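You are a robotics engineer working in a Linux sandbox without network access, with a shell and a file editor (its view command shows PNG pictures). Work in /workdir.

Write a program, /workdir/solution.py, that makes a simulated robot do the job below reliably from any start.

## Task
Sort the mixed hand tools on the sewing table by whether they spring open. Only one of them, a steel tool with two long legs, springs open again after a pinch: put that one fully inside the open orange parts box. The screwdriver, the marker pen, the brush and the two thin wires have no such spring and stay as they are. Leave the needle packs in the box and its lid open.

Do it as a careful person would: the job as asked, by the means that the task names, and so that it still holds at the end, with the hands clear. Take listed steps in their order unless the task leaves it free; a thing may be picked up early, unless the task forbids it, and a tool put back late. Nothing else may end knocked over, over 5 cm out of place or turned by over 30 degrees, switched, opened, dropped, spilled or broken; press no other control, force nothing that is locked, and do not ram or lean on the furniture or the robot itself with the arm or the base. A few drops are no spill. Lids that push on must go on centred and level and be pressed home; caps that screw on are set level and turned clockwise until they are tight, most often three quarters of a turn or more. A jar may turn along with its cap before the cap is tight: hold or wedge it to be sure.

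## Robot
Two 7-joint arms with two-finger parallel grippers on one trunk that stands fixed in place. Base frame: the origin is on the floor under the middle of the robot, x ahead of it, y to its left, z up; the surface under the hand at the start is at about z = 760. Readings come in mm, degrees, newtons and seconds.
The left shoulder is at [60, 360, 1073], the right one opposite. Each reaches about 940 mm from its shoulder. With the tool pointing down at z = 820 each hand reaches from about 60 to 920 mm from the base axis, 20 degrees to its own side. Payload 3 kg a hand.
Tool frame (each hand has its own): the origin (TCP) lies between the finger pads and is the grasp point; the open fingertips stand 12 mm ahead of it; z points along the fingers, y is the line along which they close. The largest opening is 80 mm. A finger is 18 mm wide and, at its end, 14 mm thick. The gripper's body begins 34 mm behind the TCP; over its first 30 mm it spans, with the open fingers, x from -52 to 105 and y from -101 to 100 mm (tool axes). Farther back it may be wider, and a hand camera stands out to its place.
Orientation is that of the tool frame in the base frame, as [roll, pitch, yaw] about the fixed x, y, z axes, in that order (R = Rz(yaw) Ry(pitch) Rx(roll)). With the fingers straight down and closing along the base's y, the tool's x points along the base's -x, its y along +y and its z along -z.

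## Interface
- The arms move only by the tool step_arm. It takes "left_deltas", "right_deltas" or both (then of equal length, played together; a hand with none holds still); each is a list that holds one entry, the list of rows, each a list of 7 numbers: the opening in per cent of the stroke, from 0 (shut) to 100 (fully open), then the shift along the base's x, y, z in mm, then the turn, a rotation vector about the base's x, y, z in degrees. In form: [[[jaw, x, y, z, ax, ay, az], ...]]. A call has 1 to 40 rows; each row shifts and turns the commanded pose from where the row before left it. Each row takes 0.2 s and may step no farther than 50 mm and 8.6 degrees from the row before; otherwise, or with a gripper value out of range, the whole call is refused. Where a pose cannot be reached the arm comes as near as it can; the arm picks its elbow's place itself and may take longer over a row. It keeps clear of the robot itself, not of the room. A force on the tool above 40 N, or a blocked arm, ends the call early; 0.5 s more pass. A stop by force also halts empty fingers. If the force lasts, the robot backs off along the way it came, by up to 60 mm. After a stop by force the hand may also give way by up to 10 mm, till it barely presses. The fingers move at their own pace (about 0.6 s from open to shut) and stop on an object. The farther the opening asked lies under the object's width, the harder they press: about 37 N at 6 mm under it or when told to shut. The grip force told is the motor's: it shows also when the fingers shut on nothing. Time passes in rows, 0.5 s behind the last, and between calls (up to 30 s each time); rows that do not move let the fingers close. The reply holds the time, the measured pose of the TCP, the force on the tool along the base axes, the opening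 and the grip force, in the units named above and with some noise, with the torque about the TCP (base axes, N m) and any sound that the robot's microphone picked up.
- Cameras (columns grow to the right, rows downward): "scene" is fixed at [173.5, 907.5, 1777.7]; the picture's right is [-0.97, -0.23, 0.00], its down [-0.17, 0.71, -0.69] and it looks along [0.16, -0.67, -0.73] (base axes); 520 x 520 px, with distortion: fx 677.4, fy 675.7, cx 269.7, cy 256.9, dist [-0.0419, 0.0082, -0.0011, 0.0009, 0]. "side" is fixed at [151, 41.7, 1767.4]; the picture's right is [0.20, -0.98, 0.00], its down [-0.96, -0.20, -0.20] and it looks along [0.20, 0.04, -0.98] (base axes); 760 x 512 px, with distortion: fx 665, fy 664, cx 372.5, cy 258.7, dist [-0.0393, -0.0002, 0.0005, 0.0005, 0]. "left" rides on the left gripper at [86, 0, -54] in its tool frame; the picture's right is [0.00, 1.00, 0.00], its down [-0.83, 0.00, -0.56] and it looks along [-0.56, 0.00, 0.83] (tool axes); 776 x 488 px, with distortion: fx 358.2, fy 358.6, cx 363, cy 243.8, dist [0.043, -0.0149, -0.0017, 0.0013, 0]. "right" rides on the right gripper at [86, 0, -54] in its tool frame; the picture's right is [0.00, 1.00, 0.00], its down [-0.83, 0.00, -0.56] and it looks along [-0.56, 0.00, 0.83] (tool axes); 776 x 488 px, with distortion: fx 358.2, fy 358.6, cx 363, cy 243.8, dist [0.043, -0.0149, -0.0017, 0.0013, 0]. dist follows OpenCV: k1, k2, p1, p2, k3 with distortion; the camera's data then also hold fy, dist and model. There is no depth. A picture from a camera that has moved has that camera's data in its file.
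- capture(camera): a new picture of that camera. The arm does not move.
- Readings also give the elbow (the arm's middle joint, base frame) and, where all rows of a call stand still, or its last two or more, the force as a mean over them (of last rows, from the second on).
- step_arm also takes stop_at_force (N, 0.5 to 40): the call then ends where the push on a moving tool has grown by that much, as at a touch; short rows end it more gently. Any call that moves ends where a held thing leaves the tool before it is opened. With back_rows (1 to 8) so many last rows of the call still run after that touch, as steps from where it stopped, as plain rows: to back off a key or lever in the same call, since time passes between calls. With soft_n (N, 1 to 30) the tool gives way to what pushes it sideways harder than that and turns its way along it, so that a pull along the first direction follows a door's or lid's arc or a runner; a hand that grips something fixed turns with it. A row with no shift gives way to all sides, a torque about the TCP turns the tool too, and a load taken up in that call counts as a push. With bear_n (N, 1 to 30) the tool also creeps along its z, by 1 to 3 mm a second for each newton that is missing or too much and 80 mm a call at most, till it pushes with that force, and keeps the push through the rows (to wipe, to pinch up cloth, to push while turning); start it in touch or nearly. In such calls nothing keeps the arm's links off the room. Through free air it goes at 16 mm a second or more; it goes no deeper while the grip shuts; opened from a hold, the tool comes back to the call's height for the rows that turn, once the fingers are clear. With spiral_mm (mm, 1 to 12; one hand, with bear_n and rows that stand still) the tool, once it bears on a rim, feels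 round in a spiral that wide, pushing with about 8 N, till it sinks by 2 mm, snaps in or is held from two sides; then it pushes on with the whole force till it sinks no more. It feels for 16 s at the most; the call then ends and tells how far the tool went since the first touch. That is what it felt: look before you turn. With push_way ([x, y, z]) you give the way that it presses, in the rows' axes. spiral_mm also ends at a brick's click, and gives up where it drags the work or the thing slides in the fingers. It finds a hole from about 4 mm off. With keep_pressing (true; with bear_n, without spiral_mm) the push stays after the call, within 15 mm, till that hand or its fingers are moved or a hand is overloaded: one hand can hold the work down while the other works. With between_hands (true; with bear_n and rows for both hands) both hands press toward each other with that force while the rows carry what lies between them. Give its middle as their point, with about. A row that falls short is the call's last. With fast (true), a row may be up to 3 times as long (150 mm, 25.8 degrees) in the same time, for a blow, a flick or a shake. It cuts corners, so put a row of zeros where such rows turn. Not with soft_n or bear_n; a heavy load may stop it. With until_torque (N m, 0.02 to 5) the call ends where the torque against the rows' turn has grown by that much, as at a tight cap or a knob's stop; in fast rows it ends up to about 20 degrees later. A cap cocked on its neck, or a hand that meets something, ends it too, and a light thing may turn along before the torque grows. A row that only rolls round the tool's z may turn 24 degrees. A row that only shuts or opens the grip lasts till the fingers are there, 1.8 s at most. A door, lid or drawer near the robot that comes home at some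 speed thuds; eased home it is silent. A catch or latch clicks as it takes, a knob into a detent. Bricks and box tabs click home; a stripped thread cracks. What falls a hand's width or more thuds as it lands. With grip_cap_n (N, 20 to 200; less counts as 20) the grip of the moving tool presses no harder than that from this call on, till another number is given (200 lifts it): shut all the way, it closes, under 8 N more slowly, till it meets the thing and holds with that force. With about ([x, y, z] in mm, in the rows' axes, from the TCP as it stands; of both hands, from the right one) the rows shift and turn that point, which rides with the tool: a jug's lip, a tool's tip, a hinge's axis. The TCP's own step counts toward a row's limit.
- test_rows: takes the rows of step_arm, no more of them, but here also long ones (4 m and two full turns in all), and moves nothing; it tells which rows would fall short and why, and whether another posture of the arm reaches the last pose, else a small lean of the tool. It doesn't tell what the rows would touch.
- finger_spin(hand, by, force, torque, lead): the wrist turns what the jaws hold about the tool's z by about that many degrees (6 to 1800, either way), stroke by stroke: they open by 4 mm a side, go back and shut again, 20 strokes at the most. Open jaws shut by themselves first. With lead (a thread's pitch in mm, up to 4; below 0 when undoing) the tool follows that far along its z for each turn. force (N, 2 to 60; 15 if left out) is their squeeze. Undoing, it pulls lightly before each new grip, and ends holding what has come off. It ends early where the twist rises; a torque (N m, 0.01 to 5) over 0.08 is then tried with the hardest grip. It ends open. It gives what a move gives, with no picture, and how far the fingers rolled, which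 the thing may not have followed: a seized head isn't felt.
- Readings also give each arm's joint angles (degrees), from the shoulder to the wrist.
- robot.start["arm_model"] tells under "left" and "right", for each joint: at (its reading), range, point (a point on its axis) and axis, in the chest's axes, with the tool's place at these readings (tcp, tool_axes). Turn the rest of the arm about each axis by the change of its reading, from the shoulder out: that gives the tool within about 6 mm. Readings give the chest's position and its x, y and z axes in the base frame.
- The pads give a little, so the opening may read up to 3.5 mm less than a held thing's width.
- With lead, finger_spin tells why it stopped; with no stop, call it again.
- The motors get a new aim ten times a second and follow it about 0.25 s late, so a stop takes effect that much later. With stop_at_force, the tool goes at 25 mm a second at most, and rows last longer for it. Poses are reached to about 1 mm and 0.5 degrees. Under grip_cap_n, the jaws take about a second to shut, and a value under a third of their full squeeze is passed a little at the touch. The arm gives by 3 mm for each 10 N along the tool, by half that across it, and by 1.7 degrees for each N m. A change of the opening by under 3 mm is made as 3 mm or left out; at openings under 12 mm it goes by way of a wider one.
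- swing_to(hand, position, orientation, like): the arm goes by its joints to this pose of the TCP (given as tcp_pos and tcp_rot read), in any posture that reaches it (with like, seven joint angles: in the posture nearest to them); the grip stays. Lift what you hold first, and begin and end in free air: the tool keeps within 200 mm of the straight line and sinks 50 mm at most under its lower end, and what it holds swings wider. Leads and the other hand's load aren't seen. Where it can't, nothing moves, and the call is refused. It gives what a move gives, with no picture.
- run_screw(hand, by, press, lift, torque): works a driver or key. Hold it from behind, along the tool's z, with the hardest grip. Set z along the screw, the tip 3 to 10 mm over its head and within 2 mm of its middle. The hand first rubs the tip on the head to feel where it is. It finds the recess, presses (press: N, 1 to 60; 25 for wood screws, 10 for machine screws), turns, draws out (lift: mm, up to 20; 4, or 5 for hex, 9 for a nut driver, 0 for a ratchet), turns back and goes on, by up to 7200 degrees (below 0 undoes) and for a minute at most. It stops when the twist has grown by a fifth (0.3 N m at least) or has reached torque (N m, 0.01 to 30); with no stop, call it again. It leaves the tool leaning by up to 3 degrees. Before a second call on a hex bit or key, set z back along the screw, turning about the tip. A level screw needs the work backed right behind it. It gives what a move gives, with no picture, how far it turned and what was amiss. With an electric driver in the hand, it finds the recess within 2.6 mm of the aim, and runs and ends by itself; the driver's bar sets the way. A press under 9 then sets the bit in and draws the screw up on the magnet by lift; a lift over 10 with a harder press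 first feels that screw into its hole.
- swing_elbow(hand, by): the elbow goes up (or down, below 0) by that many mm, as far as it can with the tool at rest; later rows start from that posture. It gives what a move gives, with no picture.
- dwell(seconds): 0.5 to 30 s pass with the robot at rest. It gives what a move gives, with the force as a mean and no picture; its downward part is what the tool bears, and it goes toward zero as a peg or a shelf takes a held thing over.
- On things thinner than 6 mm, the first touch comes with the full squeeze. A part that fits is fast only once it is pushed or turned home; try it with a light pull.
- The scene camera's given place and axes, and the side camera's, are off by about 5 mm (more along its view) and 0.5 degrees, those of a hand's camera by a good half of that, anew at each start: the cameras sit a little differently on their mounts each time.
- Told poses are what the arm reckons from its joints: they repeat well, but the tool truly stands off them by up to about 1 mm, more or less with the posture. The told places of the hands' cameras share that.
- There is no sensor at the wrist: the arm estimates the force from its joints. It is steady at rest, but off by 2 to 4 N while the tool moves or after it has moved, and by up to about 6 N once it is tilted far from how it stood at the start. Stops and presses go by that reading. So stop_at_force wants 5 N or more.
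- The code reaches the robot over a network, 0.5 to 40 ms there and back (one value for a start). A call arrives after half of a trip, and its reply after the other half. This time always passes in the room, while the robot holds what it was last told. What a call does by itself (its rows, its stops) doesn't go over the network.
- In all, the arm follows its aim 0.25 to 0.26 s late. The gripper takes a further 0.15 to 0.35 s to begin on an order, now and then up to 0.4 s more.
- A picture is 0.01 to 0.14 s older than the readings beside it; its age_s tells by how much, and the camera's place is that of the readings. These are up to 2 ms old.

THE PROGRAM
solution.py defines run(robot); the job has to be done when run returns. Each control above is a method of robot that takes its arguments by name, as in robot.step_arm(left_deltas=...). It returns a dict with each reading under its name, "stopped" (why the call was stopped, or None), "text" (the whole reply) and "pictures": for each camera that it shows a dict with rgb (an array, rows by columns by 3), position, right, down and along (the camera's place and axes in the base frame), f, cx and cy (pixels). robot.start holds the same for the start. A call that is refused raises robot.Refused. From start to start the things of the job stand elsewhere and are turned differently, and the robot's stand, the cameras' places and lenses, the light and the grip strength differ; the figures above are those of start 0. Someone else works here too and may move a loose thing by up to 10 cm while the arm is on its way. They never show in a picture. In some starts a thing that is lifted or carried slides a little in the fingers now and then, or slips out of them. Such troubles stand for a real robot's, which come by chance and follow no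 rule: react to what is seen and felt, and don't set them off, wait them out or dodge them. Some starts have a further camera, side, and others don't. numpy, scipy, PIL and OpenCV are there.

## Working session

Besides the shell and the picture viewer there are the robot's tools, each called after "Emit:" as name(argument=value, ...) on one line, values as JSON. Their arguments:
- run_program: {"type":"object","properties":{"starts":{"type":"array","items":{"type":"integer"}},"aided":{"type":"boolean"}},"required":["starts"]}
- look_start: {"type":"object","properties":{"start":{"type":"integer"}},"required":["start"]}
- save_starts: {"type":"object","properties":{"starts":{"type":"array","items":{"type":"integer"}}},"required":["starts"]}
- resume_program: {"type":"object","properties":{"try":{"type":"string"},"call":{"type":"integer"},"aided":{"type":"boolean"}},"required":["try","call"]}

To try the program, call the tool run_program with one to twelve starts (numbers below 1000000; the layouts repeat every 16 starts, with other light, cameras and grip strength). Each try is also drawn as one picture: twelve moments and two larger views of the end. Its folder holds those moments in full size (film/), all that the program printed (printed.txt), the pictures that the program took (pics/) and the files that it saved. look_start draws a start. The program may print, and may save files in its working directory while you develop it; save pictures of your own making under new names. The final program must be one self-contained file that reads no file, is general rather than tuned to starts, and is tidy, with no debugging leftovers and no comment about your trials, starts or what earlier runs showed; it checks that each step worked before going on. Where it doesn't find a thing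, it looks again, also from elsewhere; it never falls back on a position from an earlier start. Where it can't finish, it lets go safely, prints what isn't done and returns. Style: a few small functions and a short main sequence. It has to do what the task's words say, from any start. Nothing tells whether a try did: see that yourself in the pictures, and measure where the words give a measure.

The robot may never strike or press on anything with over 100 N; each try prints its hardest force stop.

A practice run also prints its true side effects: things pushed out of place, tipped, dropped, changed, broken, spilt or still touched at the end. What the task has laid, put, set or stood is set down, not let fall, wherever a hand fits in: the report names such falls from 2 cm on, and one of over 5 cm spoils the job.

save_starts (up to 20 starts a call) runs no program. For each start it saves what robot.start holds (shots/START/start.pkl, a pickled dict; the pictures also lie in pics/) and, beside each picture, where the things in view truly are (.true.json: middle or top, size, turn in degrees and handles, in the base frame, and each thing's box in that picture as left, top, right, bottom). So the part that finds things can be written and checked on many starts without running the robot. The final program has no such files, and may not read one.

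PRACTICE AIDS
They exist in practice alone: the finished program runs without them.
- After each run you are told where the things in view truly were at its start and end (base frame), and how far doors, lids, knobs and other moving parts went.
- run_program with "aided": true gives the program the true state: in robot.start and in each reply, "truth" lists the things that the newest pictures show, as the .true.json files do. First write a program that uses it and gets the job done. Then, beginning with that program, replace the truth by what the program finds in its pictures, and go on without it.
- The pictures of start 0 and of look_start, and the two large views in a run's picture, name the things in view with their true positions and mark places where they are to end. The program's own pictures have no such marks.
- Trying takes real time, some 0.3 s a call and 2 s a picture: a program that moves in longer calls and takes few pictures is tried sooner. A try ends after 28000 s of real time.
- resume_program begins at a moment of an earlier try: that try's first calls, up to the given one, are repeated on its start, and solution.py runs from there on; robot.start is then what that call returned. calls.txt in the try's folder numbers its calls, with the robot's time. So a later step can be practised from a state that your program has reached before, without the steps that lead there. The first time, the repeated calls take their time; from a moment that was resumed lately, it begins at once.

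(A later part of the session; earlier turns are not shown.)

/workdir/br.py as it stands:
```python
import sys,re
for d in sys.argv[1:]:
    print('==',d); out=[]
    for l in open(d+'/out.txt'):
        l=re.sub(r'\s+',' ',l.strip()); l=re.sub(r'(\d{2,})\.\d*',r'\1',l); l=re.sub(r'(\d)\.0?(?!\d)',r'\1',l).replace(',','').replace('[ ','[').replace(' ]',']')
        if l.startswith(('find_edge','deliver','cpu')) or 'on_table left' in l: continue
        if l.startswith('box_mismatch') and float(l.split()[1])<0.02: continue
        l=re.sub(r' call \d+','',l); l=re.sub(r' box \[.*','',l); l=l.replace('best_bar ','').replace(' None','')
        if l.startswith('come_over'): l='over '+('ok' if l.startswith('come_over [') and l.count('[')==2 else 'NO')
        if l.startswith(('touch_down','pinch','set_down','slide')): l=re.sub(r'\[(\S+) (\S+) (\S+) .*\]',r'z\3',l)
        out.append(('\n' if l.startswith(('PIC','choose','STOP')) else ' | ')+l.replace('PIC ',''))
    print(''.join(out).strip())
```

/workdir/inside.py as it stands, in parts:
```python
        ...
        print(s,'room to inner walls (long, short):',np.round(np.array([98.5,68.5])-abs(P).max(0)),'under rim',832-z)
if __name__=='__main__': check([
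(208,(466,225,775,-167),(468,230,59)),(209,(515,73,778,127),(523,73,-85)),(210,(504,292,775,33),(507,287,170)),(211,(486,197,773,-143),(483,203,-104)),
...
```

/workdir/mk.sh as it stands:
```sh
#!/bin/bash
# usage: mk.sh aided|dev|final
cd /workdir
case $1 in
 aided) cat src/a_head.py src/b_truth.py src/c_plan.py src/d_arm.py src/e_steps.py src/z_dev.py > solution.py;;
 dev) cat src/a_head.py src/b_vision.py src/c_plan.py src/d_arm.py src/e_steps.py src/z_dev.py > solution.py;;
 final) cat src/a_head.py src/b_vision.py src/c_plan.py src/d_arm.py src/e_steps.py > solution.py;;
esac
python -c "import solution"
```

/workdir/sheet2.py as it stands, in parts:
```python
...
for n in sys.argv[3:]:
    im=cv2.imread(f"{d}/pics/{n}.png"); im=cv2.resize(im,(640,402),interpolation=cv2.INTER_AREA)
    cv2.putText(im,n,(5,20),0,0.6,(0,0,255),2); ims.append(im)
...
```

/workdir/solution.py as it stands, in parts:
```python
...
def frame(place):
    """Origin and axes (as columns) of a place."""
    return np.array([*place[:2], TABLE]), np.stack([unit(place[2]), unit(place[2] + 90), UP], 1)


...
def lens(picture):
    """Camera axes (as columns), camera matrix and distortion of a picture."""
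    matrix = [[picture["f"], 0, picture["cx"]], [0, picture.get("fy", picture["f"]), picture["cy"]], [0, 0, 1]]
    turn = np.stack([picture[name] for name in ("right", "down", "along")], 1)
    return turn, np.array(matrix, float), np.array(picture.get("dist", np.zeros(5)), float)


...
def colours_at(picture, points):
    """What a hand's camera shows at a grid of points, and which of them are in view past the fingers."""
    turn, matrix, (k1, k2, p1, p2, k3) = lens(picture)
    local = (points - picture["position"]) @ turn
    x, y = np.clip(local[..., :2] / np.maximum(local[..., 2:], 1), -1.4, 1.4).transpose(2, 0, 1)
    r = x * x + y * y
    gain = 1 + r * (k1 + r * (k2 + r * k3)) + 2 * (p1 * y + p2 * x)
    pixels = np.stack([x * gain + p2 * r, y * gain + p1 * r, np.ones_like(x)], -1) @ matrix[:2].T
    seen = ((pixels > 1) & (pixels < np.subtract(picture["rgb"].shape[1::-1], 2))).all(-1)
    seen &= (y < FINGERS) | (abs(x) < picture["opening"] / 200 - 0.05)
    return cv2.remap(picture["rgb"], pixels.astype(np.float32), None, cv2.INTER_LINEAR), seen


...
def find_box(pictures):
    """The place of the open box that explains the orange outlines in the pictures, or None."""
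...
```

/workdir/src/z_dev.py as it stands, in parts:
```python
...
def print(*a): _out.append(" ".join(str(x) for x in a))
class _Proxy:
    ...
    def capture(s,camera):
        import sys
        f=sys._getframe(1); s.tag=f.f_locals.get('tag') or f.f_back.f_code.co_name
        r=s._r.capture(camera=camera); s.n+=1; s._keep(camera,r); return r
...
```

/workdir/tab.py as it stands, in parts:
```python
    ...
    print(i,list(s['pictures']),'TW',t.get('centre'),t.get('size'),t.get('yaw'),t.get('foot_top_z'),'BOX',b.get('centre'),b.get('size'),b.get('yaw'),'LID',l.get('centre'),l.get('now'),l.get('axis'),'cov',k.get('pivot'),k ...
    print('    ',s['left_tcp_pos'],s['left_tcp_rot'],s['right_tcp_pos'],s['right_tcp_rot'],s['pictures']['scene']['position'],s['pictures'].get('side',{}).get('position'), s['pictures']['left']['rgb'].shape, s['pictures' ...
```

View /workdir/v/a.png

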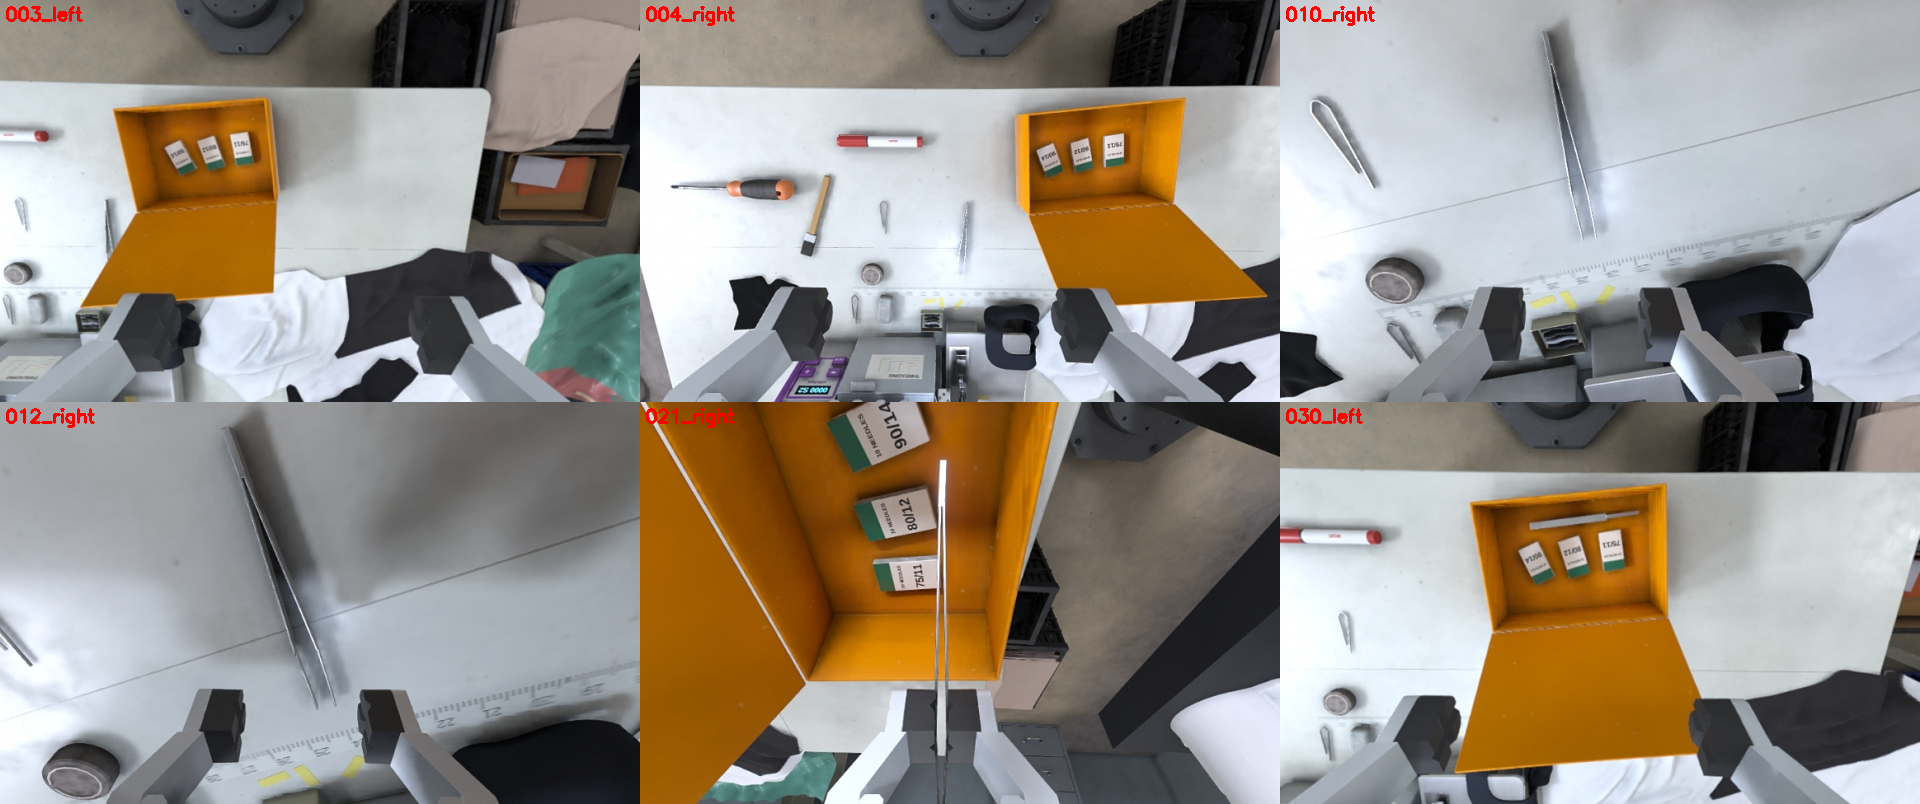

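```bash
cd /workdir && ./mk.sh dev
```

```text
(no output)
```

Emit:
run_program(starts=[225,231], aided=true)

```text
start 225: the program ran to its end; ended at 130 s after 52 calls; force stops 0; side effects: none; picture: runs/019_start225/film.png
truly, at the start (base frame, mm): tweezers middle [672.0, -110.0, 764.0], turned -4.0 degrees; parts box middle [523.0, 73.0, 796.0], turned -85.0 degrees; lower looper tension knob middle [858.0, -295.0, 937.0], turned to 0.0 degrees (shut -120.0, open 120.0); lint brush middle [630.0, -367.0, 763.0], turned -20.0 degrees; upper looper tension knob middle [858.0, -263.0, 937.0], turned to 0.0 degrees (shut -120.0, open 120.0); parts box lid middle [627.0, 82.0, 901.0], turned to 115.0 degrees (shut 0.0, open 115.0); threading wire middle [631.0, -252.0, 762.0], turned -90.0 degrees; right needle tension knob middle [858.0, -231.0, 937.0], turned to 0.0 degrees (shut -120.0, open 120.0); marker pen middle [500.0, -250.0, 769.0], turned -90.0 degrees; cross screwdriver middle [580.0, -500.0, 775.0], turned -90.0 degrees; left needle tension knob middle [858.0, -199.0, 937.0], turned to 0.0 degrees (shut -120.0, open 120.0); elastic roll middle [738.0, -276.0, 766.0], turned -90.0 degrees; lamp head middle [852.0, -122.0, 1086.0], turned to 0.0 degrees (shut -50.0, open 50.0); minus key middle [880.0, -330.0, 840.0], slid to -0.0 (shut 0.0, open 2.0); plus key middle [880.0, -374.0, 840.0], slid to -0.0 (shut 0.0, open 2.0); looper cover middle [867.0, -234.0, 845.0], turned to -0.0 degrees (shut 0.0, open 80.0)
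truly, at the end (base frame, mm): tweezers middle [525.0, 74.0, 775.0], turned -127.0 degrees; parts box middle [523.0, 73.0, 796.0], turned -85.0 degrees; parts box lid middle [627.0, 82.0, 901.0], turned to 115.0 degrees (shut 0.0, open 115.0); tweezers arm middle [521.0, 79.0, 775.0], turned to -0.0 degrees (shut 0.0, open 4.0); needle pack middle [523.0, 73.0, 767.0], turned -73.0 degrees; needle pack middle [531.0, 24.0, 767.0], turned -65.0 degrees; needle pack middle [515.0, 122.0, 767.0], turned -81.0 degrees; lamp head middle [852.0, -122.0, 1086.0], turned to 0.0 degrees (shut -50.0, open 50.0); collar middle [833.0, -19.0, 802.0], its own corners [[818.0, 7.0, 761.0], [801.0, -64.0, 771.0], [868.0, -66.0, 826.0], [888.0, 24.0, 763.0]], 67% lying open; left needle tension knob middle [858.0, -199.0, 937.0], turned to 0.0 degrees (shut -120.0, open 120.0); cross screwdriver middle [580.0, -500.0, 775.0], turned -90.0 degrees; needle bar middle [891.0, -116.0, 876.0], slid to 0.0 (shut 0.0, open 20.0)
truly, parts that move: lower looper tension knob turns from -120 (shut) to 120 (open) degrees: 0 at the start, 0 to 0 on the way, 0 at the end; upper looper tension knob turns from -120 (shut) to 120 (open) degrees: 0 at the start, 0 to 0 on the way, 0 at the end; parts box lid turns from 0 (shut) to 115 (open) degrees: 115 at the start, 115 to 115 on the way, 115 at the end; right needle tension knob turns from -120 (shut) to 120 (open) degrees: 0 at the start, 0 to 0 on the way, 0 at the end; left needle tension knob turns from -120 (shut) to 120 (open) degrees: 0 at the start, 0 to 0 on the way, 0 at the end; lamp head turns from -50 (shut) to 50 (open) degrees: 0 at the start, 0 to 0 on the way, 0 at the end; minus key slides from 0 (shut) to 2 (open) mm: -0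 at the start, -0 to -0 on the way, -0 at the end; plus key slides from 0 (shut) to 2 (open) mm: -0 at the start, -0 to -0 on the way, -0 at the end

start 231: the program ran to its end; ended at 171 s after 67 calls; force stops 1, the hardest at 40 N; side effects: none; picture: runs/019_start231/film.png
truly, at the start (base frame, mm): tweezers middle [587.0, -101.0, 764.0], turned 175.0 degrees; parts box middle [533.0, 58.0, 796.0], turned -114.0 degrees; parts box lid middle [628.0, 15.0, 901.0], turned to 115.0 degrees (shut 0.0, open 115.0); needle pack middle [550.0, 105.0, 767.0], turned -110.0 degrees; needle pack middle [533.0, 58.0, 767.0], turned -102.0 degrees; lamp head middle [852.0, -122.0, 1086.0], turned to 0.0 degrees (shut -50.0, open 50.0); marker pen middle [500.0, -250.0, 769.0], turned -90.0 degrees; upper looper tension knob middle [858.0, -263.0, 937.0], turned to 0.0 degrees (shut -120.0, open 120.0); lower looper tension knob middle [858.0, -295.0, 937.0], turned to 0.0 degrees (shut -120.0, open 120.0); needle pack middle [516.0, 11.0, 767.0], turned -94.0 degrees; right needle tension knob middle [858.0, -231.0, 937.0], turned to 0.0 degrees (shut -120.0, open 120.0); left needle tension knob middle [858.0, -199.0, 937.0], turned to 0.0 degrees (shut -120.0, open 120.0); threading wire middle [631.0, -252.0, 762.0], turned -90.0 degrees; machine thread middle [908.0, -385.0, 1065.0]; shirt front piece middle [865.0, 180.0, 763.0], its own corners [[741.0, 299.0, 763.0], [775.0, 68.0, 763.0], [1031.0, 118.0, 761.0], [927.0, 272.0, 765.0]], 100% lying open; lint brush middle [630.0, -367.0, 763.0], turned -20.0 degrees
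truly, at the end (base frame, mm): tweezers middle [537.0, 63.0, 773.0], turned -158.0 degrees; parts box middle [533.0, 58.0, 796.0], turned -114.0 degrees; parts box lid middle [628.0, 15.0, 901.0], turned to 115.0 degrees (shut 0.0, open 115.0); tweezers arm middle [540.0, 64.0, 779.0], turned to -0.0 degrees (shut 0.0, open 4.0); needle pack middle [533.0, 58.0, 767.0], turned -102.0 degrees; needle pack middle [550.0, 105.0, 767.0], turned -110.0 degrees; needle pack middle [516.0, 11.0, 767.0], turned -94.0 degrees; lamp head middle [852.0, -122.0, 1086.0], turned to 0.0 degrees (shut -50.0, open 50.0); collar middle [833.0, -19.0, 802.0], its own corners [[818.0, 7.0, 761.0], [801.0, -64.0, 771.0], [868.0, -66.0, 826.0], [888.0, 25.0, 763.0]], 67% lying open; left needle tension knob middle [858.0, -199.0, 937.0], turned to 0.0 degrees (shut -120.0, open 120.0); needle bar middle [891.0, -116.0, 876.0], slid to 0.0 (shut 0.0, open 20.0); cross screwdriver middle [580.0, -500.0, 775.0], turned -90.0 degrees; right needle tension knob middle [858.0, -231.0, 937.0], turned to 0.0 degrees (shut -120.0, open 120.0); marker pen middle [500.0, -250.0, 769.0], turned -90.0 degrees
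truly, parts that move: parts box lid turns from 0 (shut) to 115 (open) degrees: 115 at the start, 115 to 115 on the way, 115 at the end; lamp head turns from -50 (shut) to 50 (open) degrees: 0 at the start, 0 to 0 on the way, 0 at the end; upper looper tension knob turns from -120 (shut) to 120 (open) degrees: 0 at the start, 0 to 0 on the way, 0 at the end; lower looper tension knob turns from -120 (shut) to 120 (open) degrees: 0 at the start, 0 to 0 on the way, 0 at the end; right needle tension knob turns from -120 (shut) to 120 (open) degrees: 0 at the start, 0 to 0 on the way, 0 at the end; left needle tension knob turns from -120 (shut) to 120 (open) degrees: 0 at the start, 0 to 0 on the way, 0 at the end; tweezers arm turns from 0 (shut) to 4 (open) degrees: -0 at the start, -0 to 4.3 on the way, -0 at the end; lamp neck turns from -25 (shut) to 70 (open) degrees: 0 at the start, 0 to 0 on the way, 0 at the end
```

```bash
cd /workdir && ./mk.sh final && cat runs/019_start225/out.txt | cut -c1-200; echo; python br.py runs/019_start231 | cut -c1-260
```

```text
PIC 4 on_table left call 3 TRUE [672.0, -110.0, 764.0] -4.0 0 box [523.0, 73.0] -85.0
PIC 5 on_table right call 4 TRUE [672.0, -110.0, 764.0] -4.0 0 box [523.0, 73.0] -85.0
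find_box [522.8  72.3 274.5]
find_edge 421.00
best_bar (63.40 [ 664.6 -107.8  176. ])
choose s16 m25 right [ 694.6 -109.8  772.   341.     0. ] o41 (98, 0) None
PIC 6 come_over right call 8 TRUE [672.0, -110.0, 764.0] -4.0 0 box [523.0, 73.0] -85.0
box_mismatch 0.00
best_bar (70.03 [ 671.6 -108.7  172. ])
best_bar (51.23 [ 672.4 -109.9  172. ])
come_over [ 702.1 -114.   772.   337.     0. ] [ 695.2 -110.2  882.2  -18.7   -0.1] w 41.0
PIC 7 touch_down right call 10 TRUE [618.0, -78.0, 764.0] -6.0 0 box [523.0, 73.0] -85.0
best_bar (26.44 [643.5 -78.8 178. ])
best_bar (24.48 [630.7 -84.3 182. ])
touch_down False [ 701.9 -113.7  816.5  -23.1    0. ] w 41.0
PIC 8 on_table left call 15 TRUE [598.0, -67.0, 764.0] -7.0 0 box [523.0, 73.0] -85.0
PIC 9 on_table right call 16 TRUE [598.0, -67.0, 764.0] -7.0 0 box [523.0, 73.0] -85.0
find_box [522.8  71.9 274.6]
find_edge 421.00
best_bar (76.38 [595.6 -63.7 172. ])
choose s35 m16 right [594.8 -61.8 782.4 292.   35. ] o0 None [ -0. -80.   0.]
PIC 10 come_over right call 20 TRUE [598.0, -67.0, 764.0] -7.0 0 box [523.0, 73.0] -85.0
box_mismatch 0.00
best_bar (77.38 [598.3 -66.1 172. ])
best_bar (51.95 [599.  -68.2 172. ])
come_over [598.2 -66.3 782.4 292.   35. ] [ 618.3 -120.4  872.3  -68.    34.7] w 0.0
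PIC 11 touch_down right call 22 TRUE [598.0, -67.0, 764.0] -7.0 0 box [523.0, 73.0] -85.0
best_bar (49.12 [599.3 -63.3 176. ])
best_bar (42.96 [599.3 -63.3 181. ])
touch_down True [598.9 -66.6 783.4 -68.   35. ] w 0.0
slide None [ 598.2 -147.1  777.2  -68.    35.1] w 0.0
PIC 12 on_table left call 30 TRUE [599.0, -117.0, 764.0] -9.0 0 box [523.0, 73.0] -85.0
PIC 13 on_table right call 31 TRUE [599.0, -117.0, 764.0] -9.0 0 box [523.0, 73.0] -85.0
find_box [523.   72.1 274.6]
find_edge 421.00
best_bar (74.74 [ 594.1 -117.   172. ])
choose s17 m23 right [ 626.1 -123.   773.6  322.    14. ] o48 (98, 14) None
PIC 14 come_over right call 35 TRUE [599.0, -117.0, 764.0] -9.0 0 box [523.0, 73.0] -85.0
box_mismatch 0.00
best_bar (76.43 [ 602.2 -117.7  168. ])
best_bar (55.53 [ 600.  -118.3  168. ])
come_over [ 631.5 -126.5  773.6  318.    14. ] [ 646.3 -139.   880.   -37.9   14.2] w 47.4
PIC 15 touch_down right call 37 TRUE [599.0, -117.0, 764.0] -9.0 0 box [523.0, 73.0] -85.0
best_bar (73.73 [ 598.4 -116.   170. ])
best_bar (55.75 [ 598.8 -119.1  170. ])
touch_down True [ 632.2 -126.5  774.3  -42.    13.9] w 47.3
pinch True [ 639.3 -133.2  813.9  -42.    14.4] w 4.5
PIC 16 deliver right call 45 TRUE [524.0, 75.0, 891.0] -134.0 17 box [523.0, 73.0] -85.0
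box_mismatch 0.00
set_down True [502.1  50.4 803.4 229.9   0.3] w 14.5
deliver True [502.1  50.4 803.4 229.9   0.3] w 14.5
PIC 17 seen_in_box left call 52 TRUE [525.0, 74.0, 775.0] -127.0 0 box [523.0, 73.0] -85.0
best_bar (23.74 [524.9  73.2 415.6])
seen_in_box True
Done: the tweezers lie in the box.
cpu 28.758385237

== runs/019_start231
5 on_table right TRUE [587 -101 764] 175 0 | find_box [531 58 245] | (73 [583 -94 176])
choose s6 m9 left [531 -86 782 266 25] o0 [-0 -80 0]
6 come_over left TRUE [587 -101 764] 175 0 | (70 [584 -96 176]) | (54 [586 -97 176]) | over ok
7 touch_down left TRUE [587 -101 764] 175 0 | (11 [585 -92 176]) | touch_down False z823 w 0
9 on_table right TRUE [587 -101 764] 175 0 | find_box [531 58 245] | (74 [582 -94 176])
choose s5 m6 right [635 -95 781 476 -15] o0 [-0 -80 0]
10 come_over right TRUE [587 -101 764] 175 0 | (77 [591 -102 172]) | (54 [589 -103 173]) | over ok
11 touch_down right TRUE [587 -101 764] 175 0 | (74 [591 -105 173]) | (49 [591 -107 174]) | touch_down True z781 w 0
STOP 26 right stopped in row 12 (right hand): the force on the tool passed its limit at 40 N (the readings are from after the stop); the commanded pose is now the measured one [638 -148 773] [180 15 -66] F [-3.3 -2.7 2.6] J [-2.1 41 20 109 3.2 33 -102] w 0 | s
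13 on_table right TRUE [586 -102 762] 176 90 | find_box [531 58 245] | (56 [579 -96 0])
choose s-6 m9 right [553 -95 782 300 43] o0 [-0 -80 0]
14 come_over right TRUE [586 -102 762] 176 90 | (72 [582 -96 0]) | (51 [584 -99 0]) | over ok
15 touch_down right TRUE [586 -102 762] 176 90 | (28 [582 -98 -6]) | (18 [582 -97 -6]) | touch_down True z780 w 0 | slide z780 w 0
17 on_table right TRUE [587 -182 762] 177 90 | find_box [531 58 245] | (59 [581 -174 0])
choose s19 m31 left [549 -175 773 210 14] o48 (98 14)
18 come_over left TRUE [587 -182 762] 177 90 | (70 [587 -178 0]) | (48 [582 -182 0]) | over ok
19 touch_down left TRUE [587 -182 762] 177 90 | (68 [587 -178 0]) | (46 [585 -181 0]) | touch_down True z773 w 47 | pinch True z812 w 3.5
20 deliver left TRUE [539 63 891] -160 90 | set_down True z802 w 14
21 seen_in_box left TRUE [537 63 773] -158 90 | (30 [536 61 383]) | seen_in_box True | Done: the tweezers lie in the box.
```

```bash
cd /workdir && cat > e5.py <<'E'
import json,cv2,pickle,numpy as np
from solution import *
np.set_printoptions(suppress=True,precision=1,linewidth=200)
def load(d,n,op=80):
    p=json.load(open(f'{d}/pics/{n}.json')); p={k:(np.array(v) if isinstance(v,list) else v) for k,v in p.items()}
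    p['rgb']=cv2.imread(f'{d}/pics/{n}.png')[:,:,::-1].copy(); p['opening']=op; return p
if __name__=='__main__':
    d='runs/018_start225'
    for n in ('003_left','004_right','030_left'): print(n,find_box([load(d,n)]))
    p=load(d,'021_right',4); im=p['rgb'].copy(); turn,K,dist=lens(p)
    for box,col in (((523,73,-85),(0,0,255)),((524,67,-84),(0,255,0))):
        o,T=frame(np.array(box,float))
        for z in (72,):
            P=o+np.array([(a*102.5,b*72.5,z) for t in np.linspace(-1,1,40) for a,b in((t,1),(t,-1),(1,t),(-1,t))])@T.T
            L=(P-p['position'])@turn; L=L[(L[:,2]>20)&(abs(L[:,:2]/L[:,2:])<1.2).all(1)]
            for q in cv2.projectPoints(L,np.zeros(3),np.zeros(3),K,dist)[0][:,0]: cv2.circle(im,tuple(np.round(q).astype(int).tolist()),1,col,-1)
    cv2.imwrite('v/a.png',cv2.resize(im[:,:,::-1],None,fx=1.6,fy=1.6))
    for n,k,r in pickle.load(open('runs/019_start231/moves.pkl','rb')):
        if 24<=n<=27: print(n,{a:b for a,b in k.items() if 'deltas' not in a},r['text'][:420].replace('\n',' | '),r['right_tcp_pos'],r['right_ft_force'],'\n')
E
python e5.py
```

```text
003_left [522.4  69.1 274.9]
004_right [524.4  76.7 274.3]
030_left [525.3  65.4 275. ]
24 {} time: 62.7 | left_tcp_pos: [380.0, 599.1, 1149.4] | left_tcp_rot: [179.9, -0.2, -179.8] | left_ft_force: [1.1, -0.1, -0.1] | left_torque: [-0.19, 0.2, -0.08] | left_grip_width: 80.0 | left_grasp_force: 0.0 | left_joint angles: [-3.2, -33.0, -27.6, 135.2, -15.3, 75.3, -22.8] | left_elbow: [-53.0, 392.1, 1377.9] | right_tcp_pos: [640.8, -108.9, 800.8] | right_tcp_rot: [-180.0, 15.1, -67.0] | right_ft_force: [-2.1, -0.8, -0.5] | right_torque:  [640.8, -108.9, 800.8] [-2.1, -0.8, -0.5] 

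25 {'stop_at_force': 6} time: 65.2 | left_tcp_pos: [380.0, 599.0, 1149.4] | left_tcp_rot: [179.9, -0.2, -179.8] | left_ft_force: [1.0, 0.3, -0.9] | left_torque: [-0.18, 0.11, -0.08] | left_grip_width: 80.0 | left_grasp_force: 0.0 | left_joint angles: [-3.2, -33.0, -27.6, 135.2, -15.3, 75.3, -22.8] | left_elbow: [-53.0, 392.1, 1377.9] | right_tcp_pos: [639.4, -104.0, 781.4] | right_tcp_rot: [-179.9, 15.0, -67.0] | right_ft_force: [-1.3, -0.9, 1.8] | right_torque: [ [639.4, -104.0, 781.4] [-1.3, -0.9, 1.8] 

26 {'bear_n': 5, 'push_way': [0, 0, -1]} time: 68.0 | left_tcp_pos: [380.0, 599.1, 1149.4] | left_tcp_rot: [179.9, -0.2, -179.8] | left_ft_force: [0.3, 1.2, -0.7] | left_torque: [-0.3, 0.07, -0.06] | left_grip_width: 80.0 | left_grasp_force: 0.0 | left_joint angles: [-3.2, -32.9, -27.6, 135.2, -15.3, 75.3, -22.8] | left_elbow: [-52.0, 392.0, 1378.0] | right_tcp_pos: [638.3, -148.7, 773.7] | right_tcp_rot: [180.0, 15.2, -66.7] | right_ft_force: [-3.3, -2.7, 2.6] | right_torque: [0. [638.3, -148.7, 773.7] [-3.3, -2.7, 2.6] 

27 {} time: 70.6 | left_tcp_pos: [380.1, 599.1, 1149.4] | left_tcp_rot: [179.9, -0.2, -179.8] | left_ft_force: [1.3, 0.5, -0.8] | left_torque: [-0.18, 0.18, -0.03] | left_grip_width: 80.0 | left_grasp_force: 0.0 | left_joint angles: [-3.2, -32.9, -27.6, 135.2, -15.3, 75.3, -22.8] | left_elbow: [-52.0, 392.0, 1378.0] | right_tcp_pos: [664.0, -209.8, 1020.8] | right_tcp_rot: [180.0, 15.1, -66.7] | right_ft_force: [-2.4, 0.2, -1.2] | right_torque: [ [664.0, -209.8, 1020.8] [-2.4, 0.2, -1.2] 
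```

View /workdir/v/a.png

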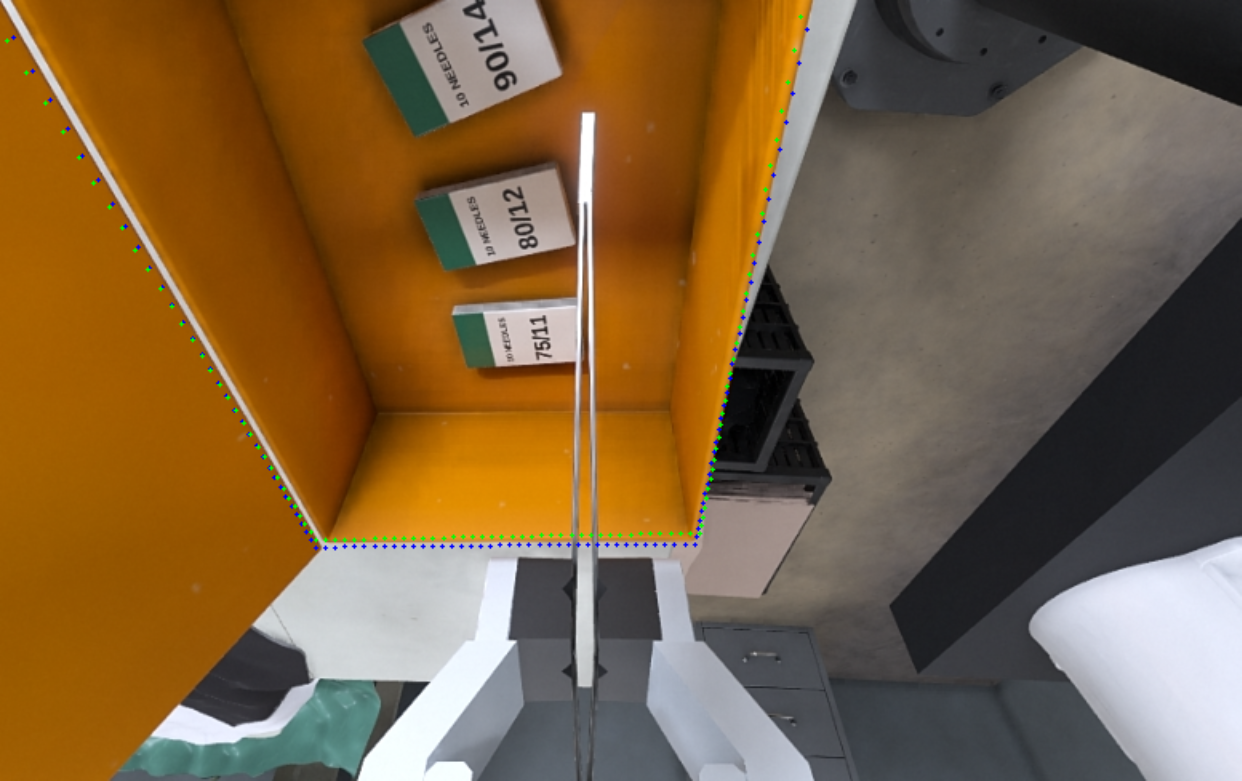

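```bash
cd /workdir && cat > solution.py <<'E'
def run(robot):
    s=robot.start
    print({k:s[k] for k in ('right_tcp_pos','right_tcp_rot','right_ft_force','right_grip_width','stopped') if k in s})
    r=robot.capture(camera='right')
    for t in r.get('truth') or []:
        if t['name'] in ('parts box','tweezers'): print(t['name'],t['centre'],t['yaw'],t.get('tilt'))
E
```

```text
(no output)
```

Emit:
resume_program(try="018_start225", call=19, aided=true)

```text
start 225: the program ran to its end; ended at 41 s after 1 calls; force stops 0; side effects: tweezers is still touched; tweezers arm is still touched; picture: runs/020_start225/film.png
truly, at the start (base frame, mm): tweezers middle [672.0, -110.0, 764.0], turned -4.0 degrees; parts box middle [523.0, 73.0, 796.0], turned -85.0 degrees; lower looper tension knob middle [858.0, -295.0, 937.0], turned to 0.0 degrees (shut -120.0, open 120.0); lint brush middle [630.0, -367.0, 763.0], turned -20.0 degrees; upper looper tension knob middle [858.0, -263.0, 937.0], turned to 0.0 degrees (shut -120.0, open 120.0); parts box lid middle [627.0, 82.0, 901.0], turned to 115.0 degrees (shut 0.0, open 115.0); threading wire middle [631.0, -252.0, 762.0], turned -90.0 degrees; right needle tension knob middle [858.0, -231.0, 937.0], turned to 0.0 degrees (shut -120.0, open 120.0); marker pen middle [500.0, -250.0, 769.0], turned -90.0 degrees; cross screwdriver middle [580.0, -500.0, 775.0], turned -90.0 degrees; left needle tension knob middle [858.0, -199.0, 937.0], turned to 0.0 degrees (shut -120.0, open 120.0); elastic roll middle [738.0, -276.0, 766.0], turned -90.0 degrees; lamp head middle [852.0, -122.0, 1086.0], turned to 0.0 degrees (shut -50.0, open 50.0); minus key middle [880.0, -330.0, 840.0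], slid to -0.0 (shut 0.0, open 2.0); plus key middle [880.0, -374.0, 840.0], slid to -0.0 (shut 0.0, open 2.0); looper cover middle [867.0, -234.0, 845.0], turned to -0.0 degrees (shut 0.0, open 80.0)
truly, at the end (base frame, mm): tweezers middle [493.0, 76.0, 790.0], turned 92.0 degrees; parts box middle [524.0, 67.0, 796.0], turned -84.0 degrees; tweezers arm middle [494.0, 74.0, 789.0], turned to 4.4 degrees (shut 0.0, open 4.0); needle pack middle [515.0, 116.0, 767.0], turned -80.0 degrees; needle pack middle [523.0, 67.0, 767.0], turned -72.0 degrees; needle pack middle [532.0, 18.0, 767.0], turned -64.0 degrees; parts box lid middle [627.0, 77.0, 901.0], turned to 115.0 degrees (shut 0.0, open 115.0); marker pen middle [500.0, -250.0, 769.0], turned -90.0 degrees; collar middle [833.0, -19.0, 802.0], its own corners [[818.0, 7.0, 761.0], [801.0, -64.0, 771.0], [868.0, -66.0, 826.0], [888.0, 24.0, 763.0]], 67% lying open; threading wire middle [631.0, -252.0, 762.0], turned -90.0 degrees; shirt front piece middle [865.0, 180.0, 763.0], its own corners [[741.0, 299.0, 763.0], [775.0, 67.0, 763.0], [1031.0, 117.0, 761.0], [927.0, 272.0, 765.0]], 100% lying open; cloth trimming middle [822.0, -168.0, 766.0]; cloth trimming middle [830.0, -168.0, 766.0]; trimmings tray middle [834.0, -168.0, 766.0], turned -90.0 degrees; cloth trimming middle [838.0, -168.0, 766.0]; cloth trimming middle [846.0, -168.0, 766.0]
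truly, parts that move: lower looper tension knob turns from -120 (shut) to 120 (open) degrees: 0 at the start, 0 to 0 on the way, 0 at the end; upper looper tension knob turns from -120 (shut) to 120 (open) degrees: 0 at the start, 0 to 0 on the way, 0 at the end; parts box lid turns from 0 (shut) to 115 (open) degrees: 115 at the start, 115 to 115 on the way, 115 at the end; right needle tension knob turns from -120 (shut) to 120 (open) degrees: 0 at the start, 0 to 0 on the way, 0 at the end; left needle tension knob turns from -120 (shut) to 120 (open) degrees: 0 at the start, 0 to 0 on the way, 0 at the end; lamp head turns from -50 (shut) to 50 (open) degrees: 0 at the start, 0 to 0 on the way, 0 at the end; minus key slides from 0 (shut) to 2 (open) mm: -0 at the start, -0 to -0 on the way, -0 at the end; plus key slides from 0 (shut) to 2 (open) mm: -0 at the start, -0 to -0 on the way, -0 at the end
{'right_tcp_pos': [492.5, 89.2, 806.2], 'right_tcp_rot': [179.9, 7.5, -85.4], 'right_ft_force': [-0.6, -0.1, 2.0], 'right_grip_width': 4.3, 'stopped': None}
tweezers [493.0, 76.0, 790.0] 92.0 19
parts box [524.0, 67.0, 796.0] -84.0 0
```

Emit:
resume_program(try="018_start225", call=18, aided=true)

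```text
start 225: the program ran to its end; ended at 37 s after 1 calls; force stops 0; side effects: tweezers is still touched; tweezers arm is still touched; picture: runs/021_start225/film.png
truly, at the start (base frame, mm): tweezers middle [672.0, -110.0, 764.0], turned -4.0 degrees; parts box middle [523.0, 73.0, 796.0], turned -85.0 degrees; lower looper tension knob middle [858.0, -295.0, 937.0], turned to 0.0 degrees (shut -120.0, open 120.0); lint brush middle [630.0, -367.0, 763.0], turned -20.0 degrees; upper looper tension knob middle [858.0, -263.0, 937.0], turned to 0.0 degrees (shut -120.0, open 120.0); parts box lid middle [627.0, 82.0, 901.0], turned to 115.0 degrees (shut 0.0, open 115.0); threading wire middle [631.0, -252.0, 762.0], turned -90.0 degrees; right needle tension knob middle [858.0, -231.0, 937.0], turned to 0.0 degrees (shut -120.0, open 120.0); marker pen middle [500.0, -250.0, 769.0], turned -90.0 degrees; cross screwdriver middle [580.0, -500.0, 775.0], turned -90.0 degrees; left needle tension knob middle [858.0, -199.0, 937.0], turned to 0.0 degrees (shut -120.0, open 120.0); elastic roll middle [738.0, -276.0, 766.0], turned -90.0 degrees; lamp head middle [852.0, -122.0, 1086.0], turned to 0.0 degrees (shut -50.0, open 50.0); minus key middle [880.0, -330.0, 840.0], slid to -0.0 (shut 0.0, open 2.0); plus key middle [880.0, -374.0, 840.0], slid to -0.0 (shut 0.0, open 2.0); looper cover middle [867.0, -234.0, 845.0], turned to -0.0 degrees (shut 0.0, open 80.0)
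truly, at the end (base frame, mm): tweezers middle [492.0, 73.0, 825.0], turned 92.0 degrees; parts box middle [523.0, 73.0, 796.0], turned -85.0 degrees; tweezers arm middle [493.0, 72.0, 824.0], turned to 4.4 degrees (shut 0.0, open 4.0); needle pack middle [523.0, 73.0, 767.0], turned -73.0 degrees; needle pack middle [515.0, 122.0, 767.0], turned -81.0 degrees; needle pack middle [531.0, 24.0, 767.0], turned -65.0 degrees; parts box lid middle [627.0, 82.0, 901.0], turned to 115.0 degrees (shut 0.0, open 115.0); marker pen middle [500.0, -250.0, 769.0], turned -90.0 degrees; collar middle [833.0, -19.0, 802.0], its own corners [[818.0, 7.0, 761.0], [801.0, -64.0, 771.0], [868.0, -66.0, 826.0], [888.0, 24.0, 763.0]], 67% lying open; threading wire middle [631.0, -252.0, 762.0], turned -90.0 degrees; shirt front piece middle [865.0, 180.0, 763.0], its own corners [[741.0, 299.0, 763.0], [775.0, 67.0, 763.0], [1031.0, 117.0, 761.0], [927.0, 272.0, 765.0]], 100% lying open; cloth trimming middle [822.0, -168.0, 766.0]; cloth trimming middle [830.0, -168.0, 766.0]; trimmings tray middle [834.0, -168.0, 766.0], turned -90.0 degrees; cloth trimming middle [838.0, -168.0, 766.0]; cloth trimming middle [846.0, -168.0, 766.0]
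truly, parts that move: lower looper tension knob turns from -120 (shut) to 120 (open) degrees: 0 at the start, 0 to 0 on the way, 0 at the end; upper looper tension knob turns from -120 (shut) to 120 (open) degrees: 0 at the start, 0 to 0 on the way, 0 at the end; parts box lid turns from 0 (shut) to 115 (open) degrees: 115 at the start, 115 to 115 on the way, 115 at the end; right needle tension knob turns from -120 (shut) to 120 (open) degrees: 0 at the start, 0 to 0 on the way, 0 at the end; left needle tension knob turns from -120 (shut) to 120 (open) degrees: 0 at the start, 0 to 0 on the way, 0 at the end; lamp head turns from -50 (shut) to 50 (open) degrees: 0 at the start, 0 to 0 on the way, 0 at the end; minus key slides from 0 (shut) to 2 (open) mm: -0 at the start, -0 to -0 on the way, -0 at the end; plus key slides from 0 (shut) to 2 (open) mm: -0 at the start, -0 to -0 on the way, -0 at the end
{'right_tcp_pos': [491.6, 81.3, 848.8], 'right_tcp_rot': [180.0, 8.1, -85.4], 'right_ft_force': [0.6, -0.6, 0.5], 'right_grip_width': 4.4, 'stopped': None}
tweezers [492.0, 73.0, 825.0] 92.0 40
parts box [523.0, 73.0, 796.0] -85.0 0
```

```bash
cd /workdir && ./mk.sh final && cmp solution.py final_v2.py && echo same
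```

```text
same
```

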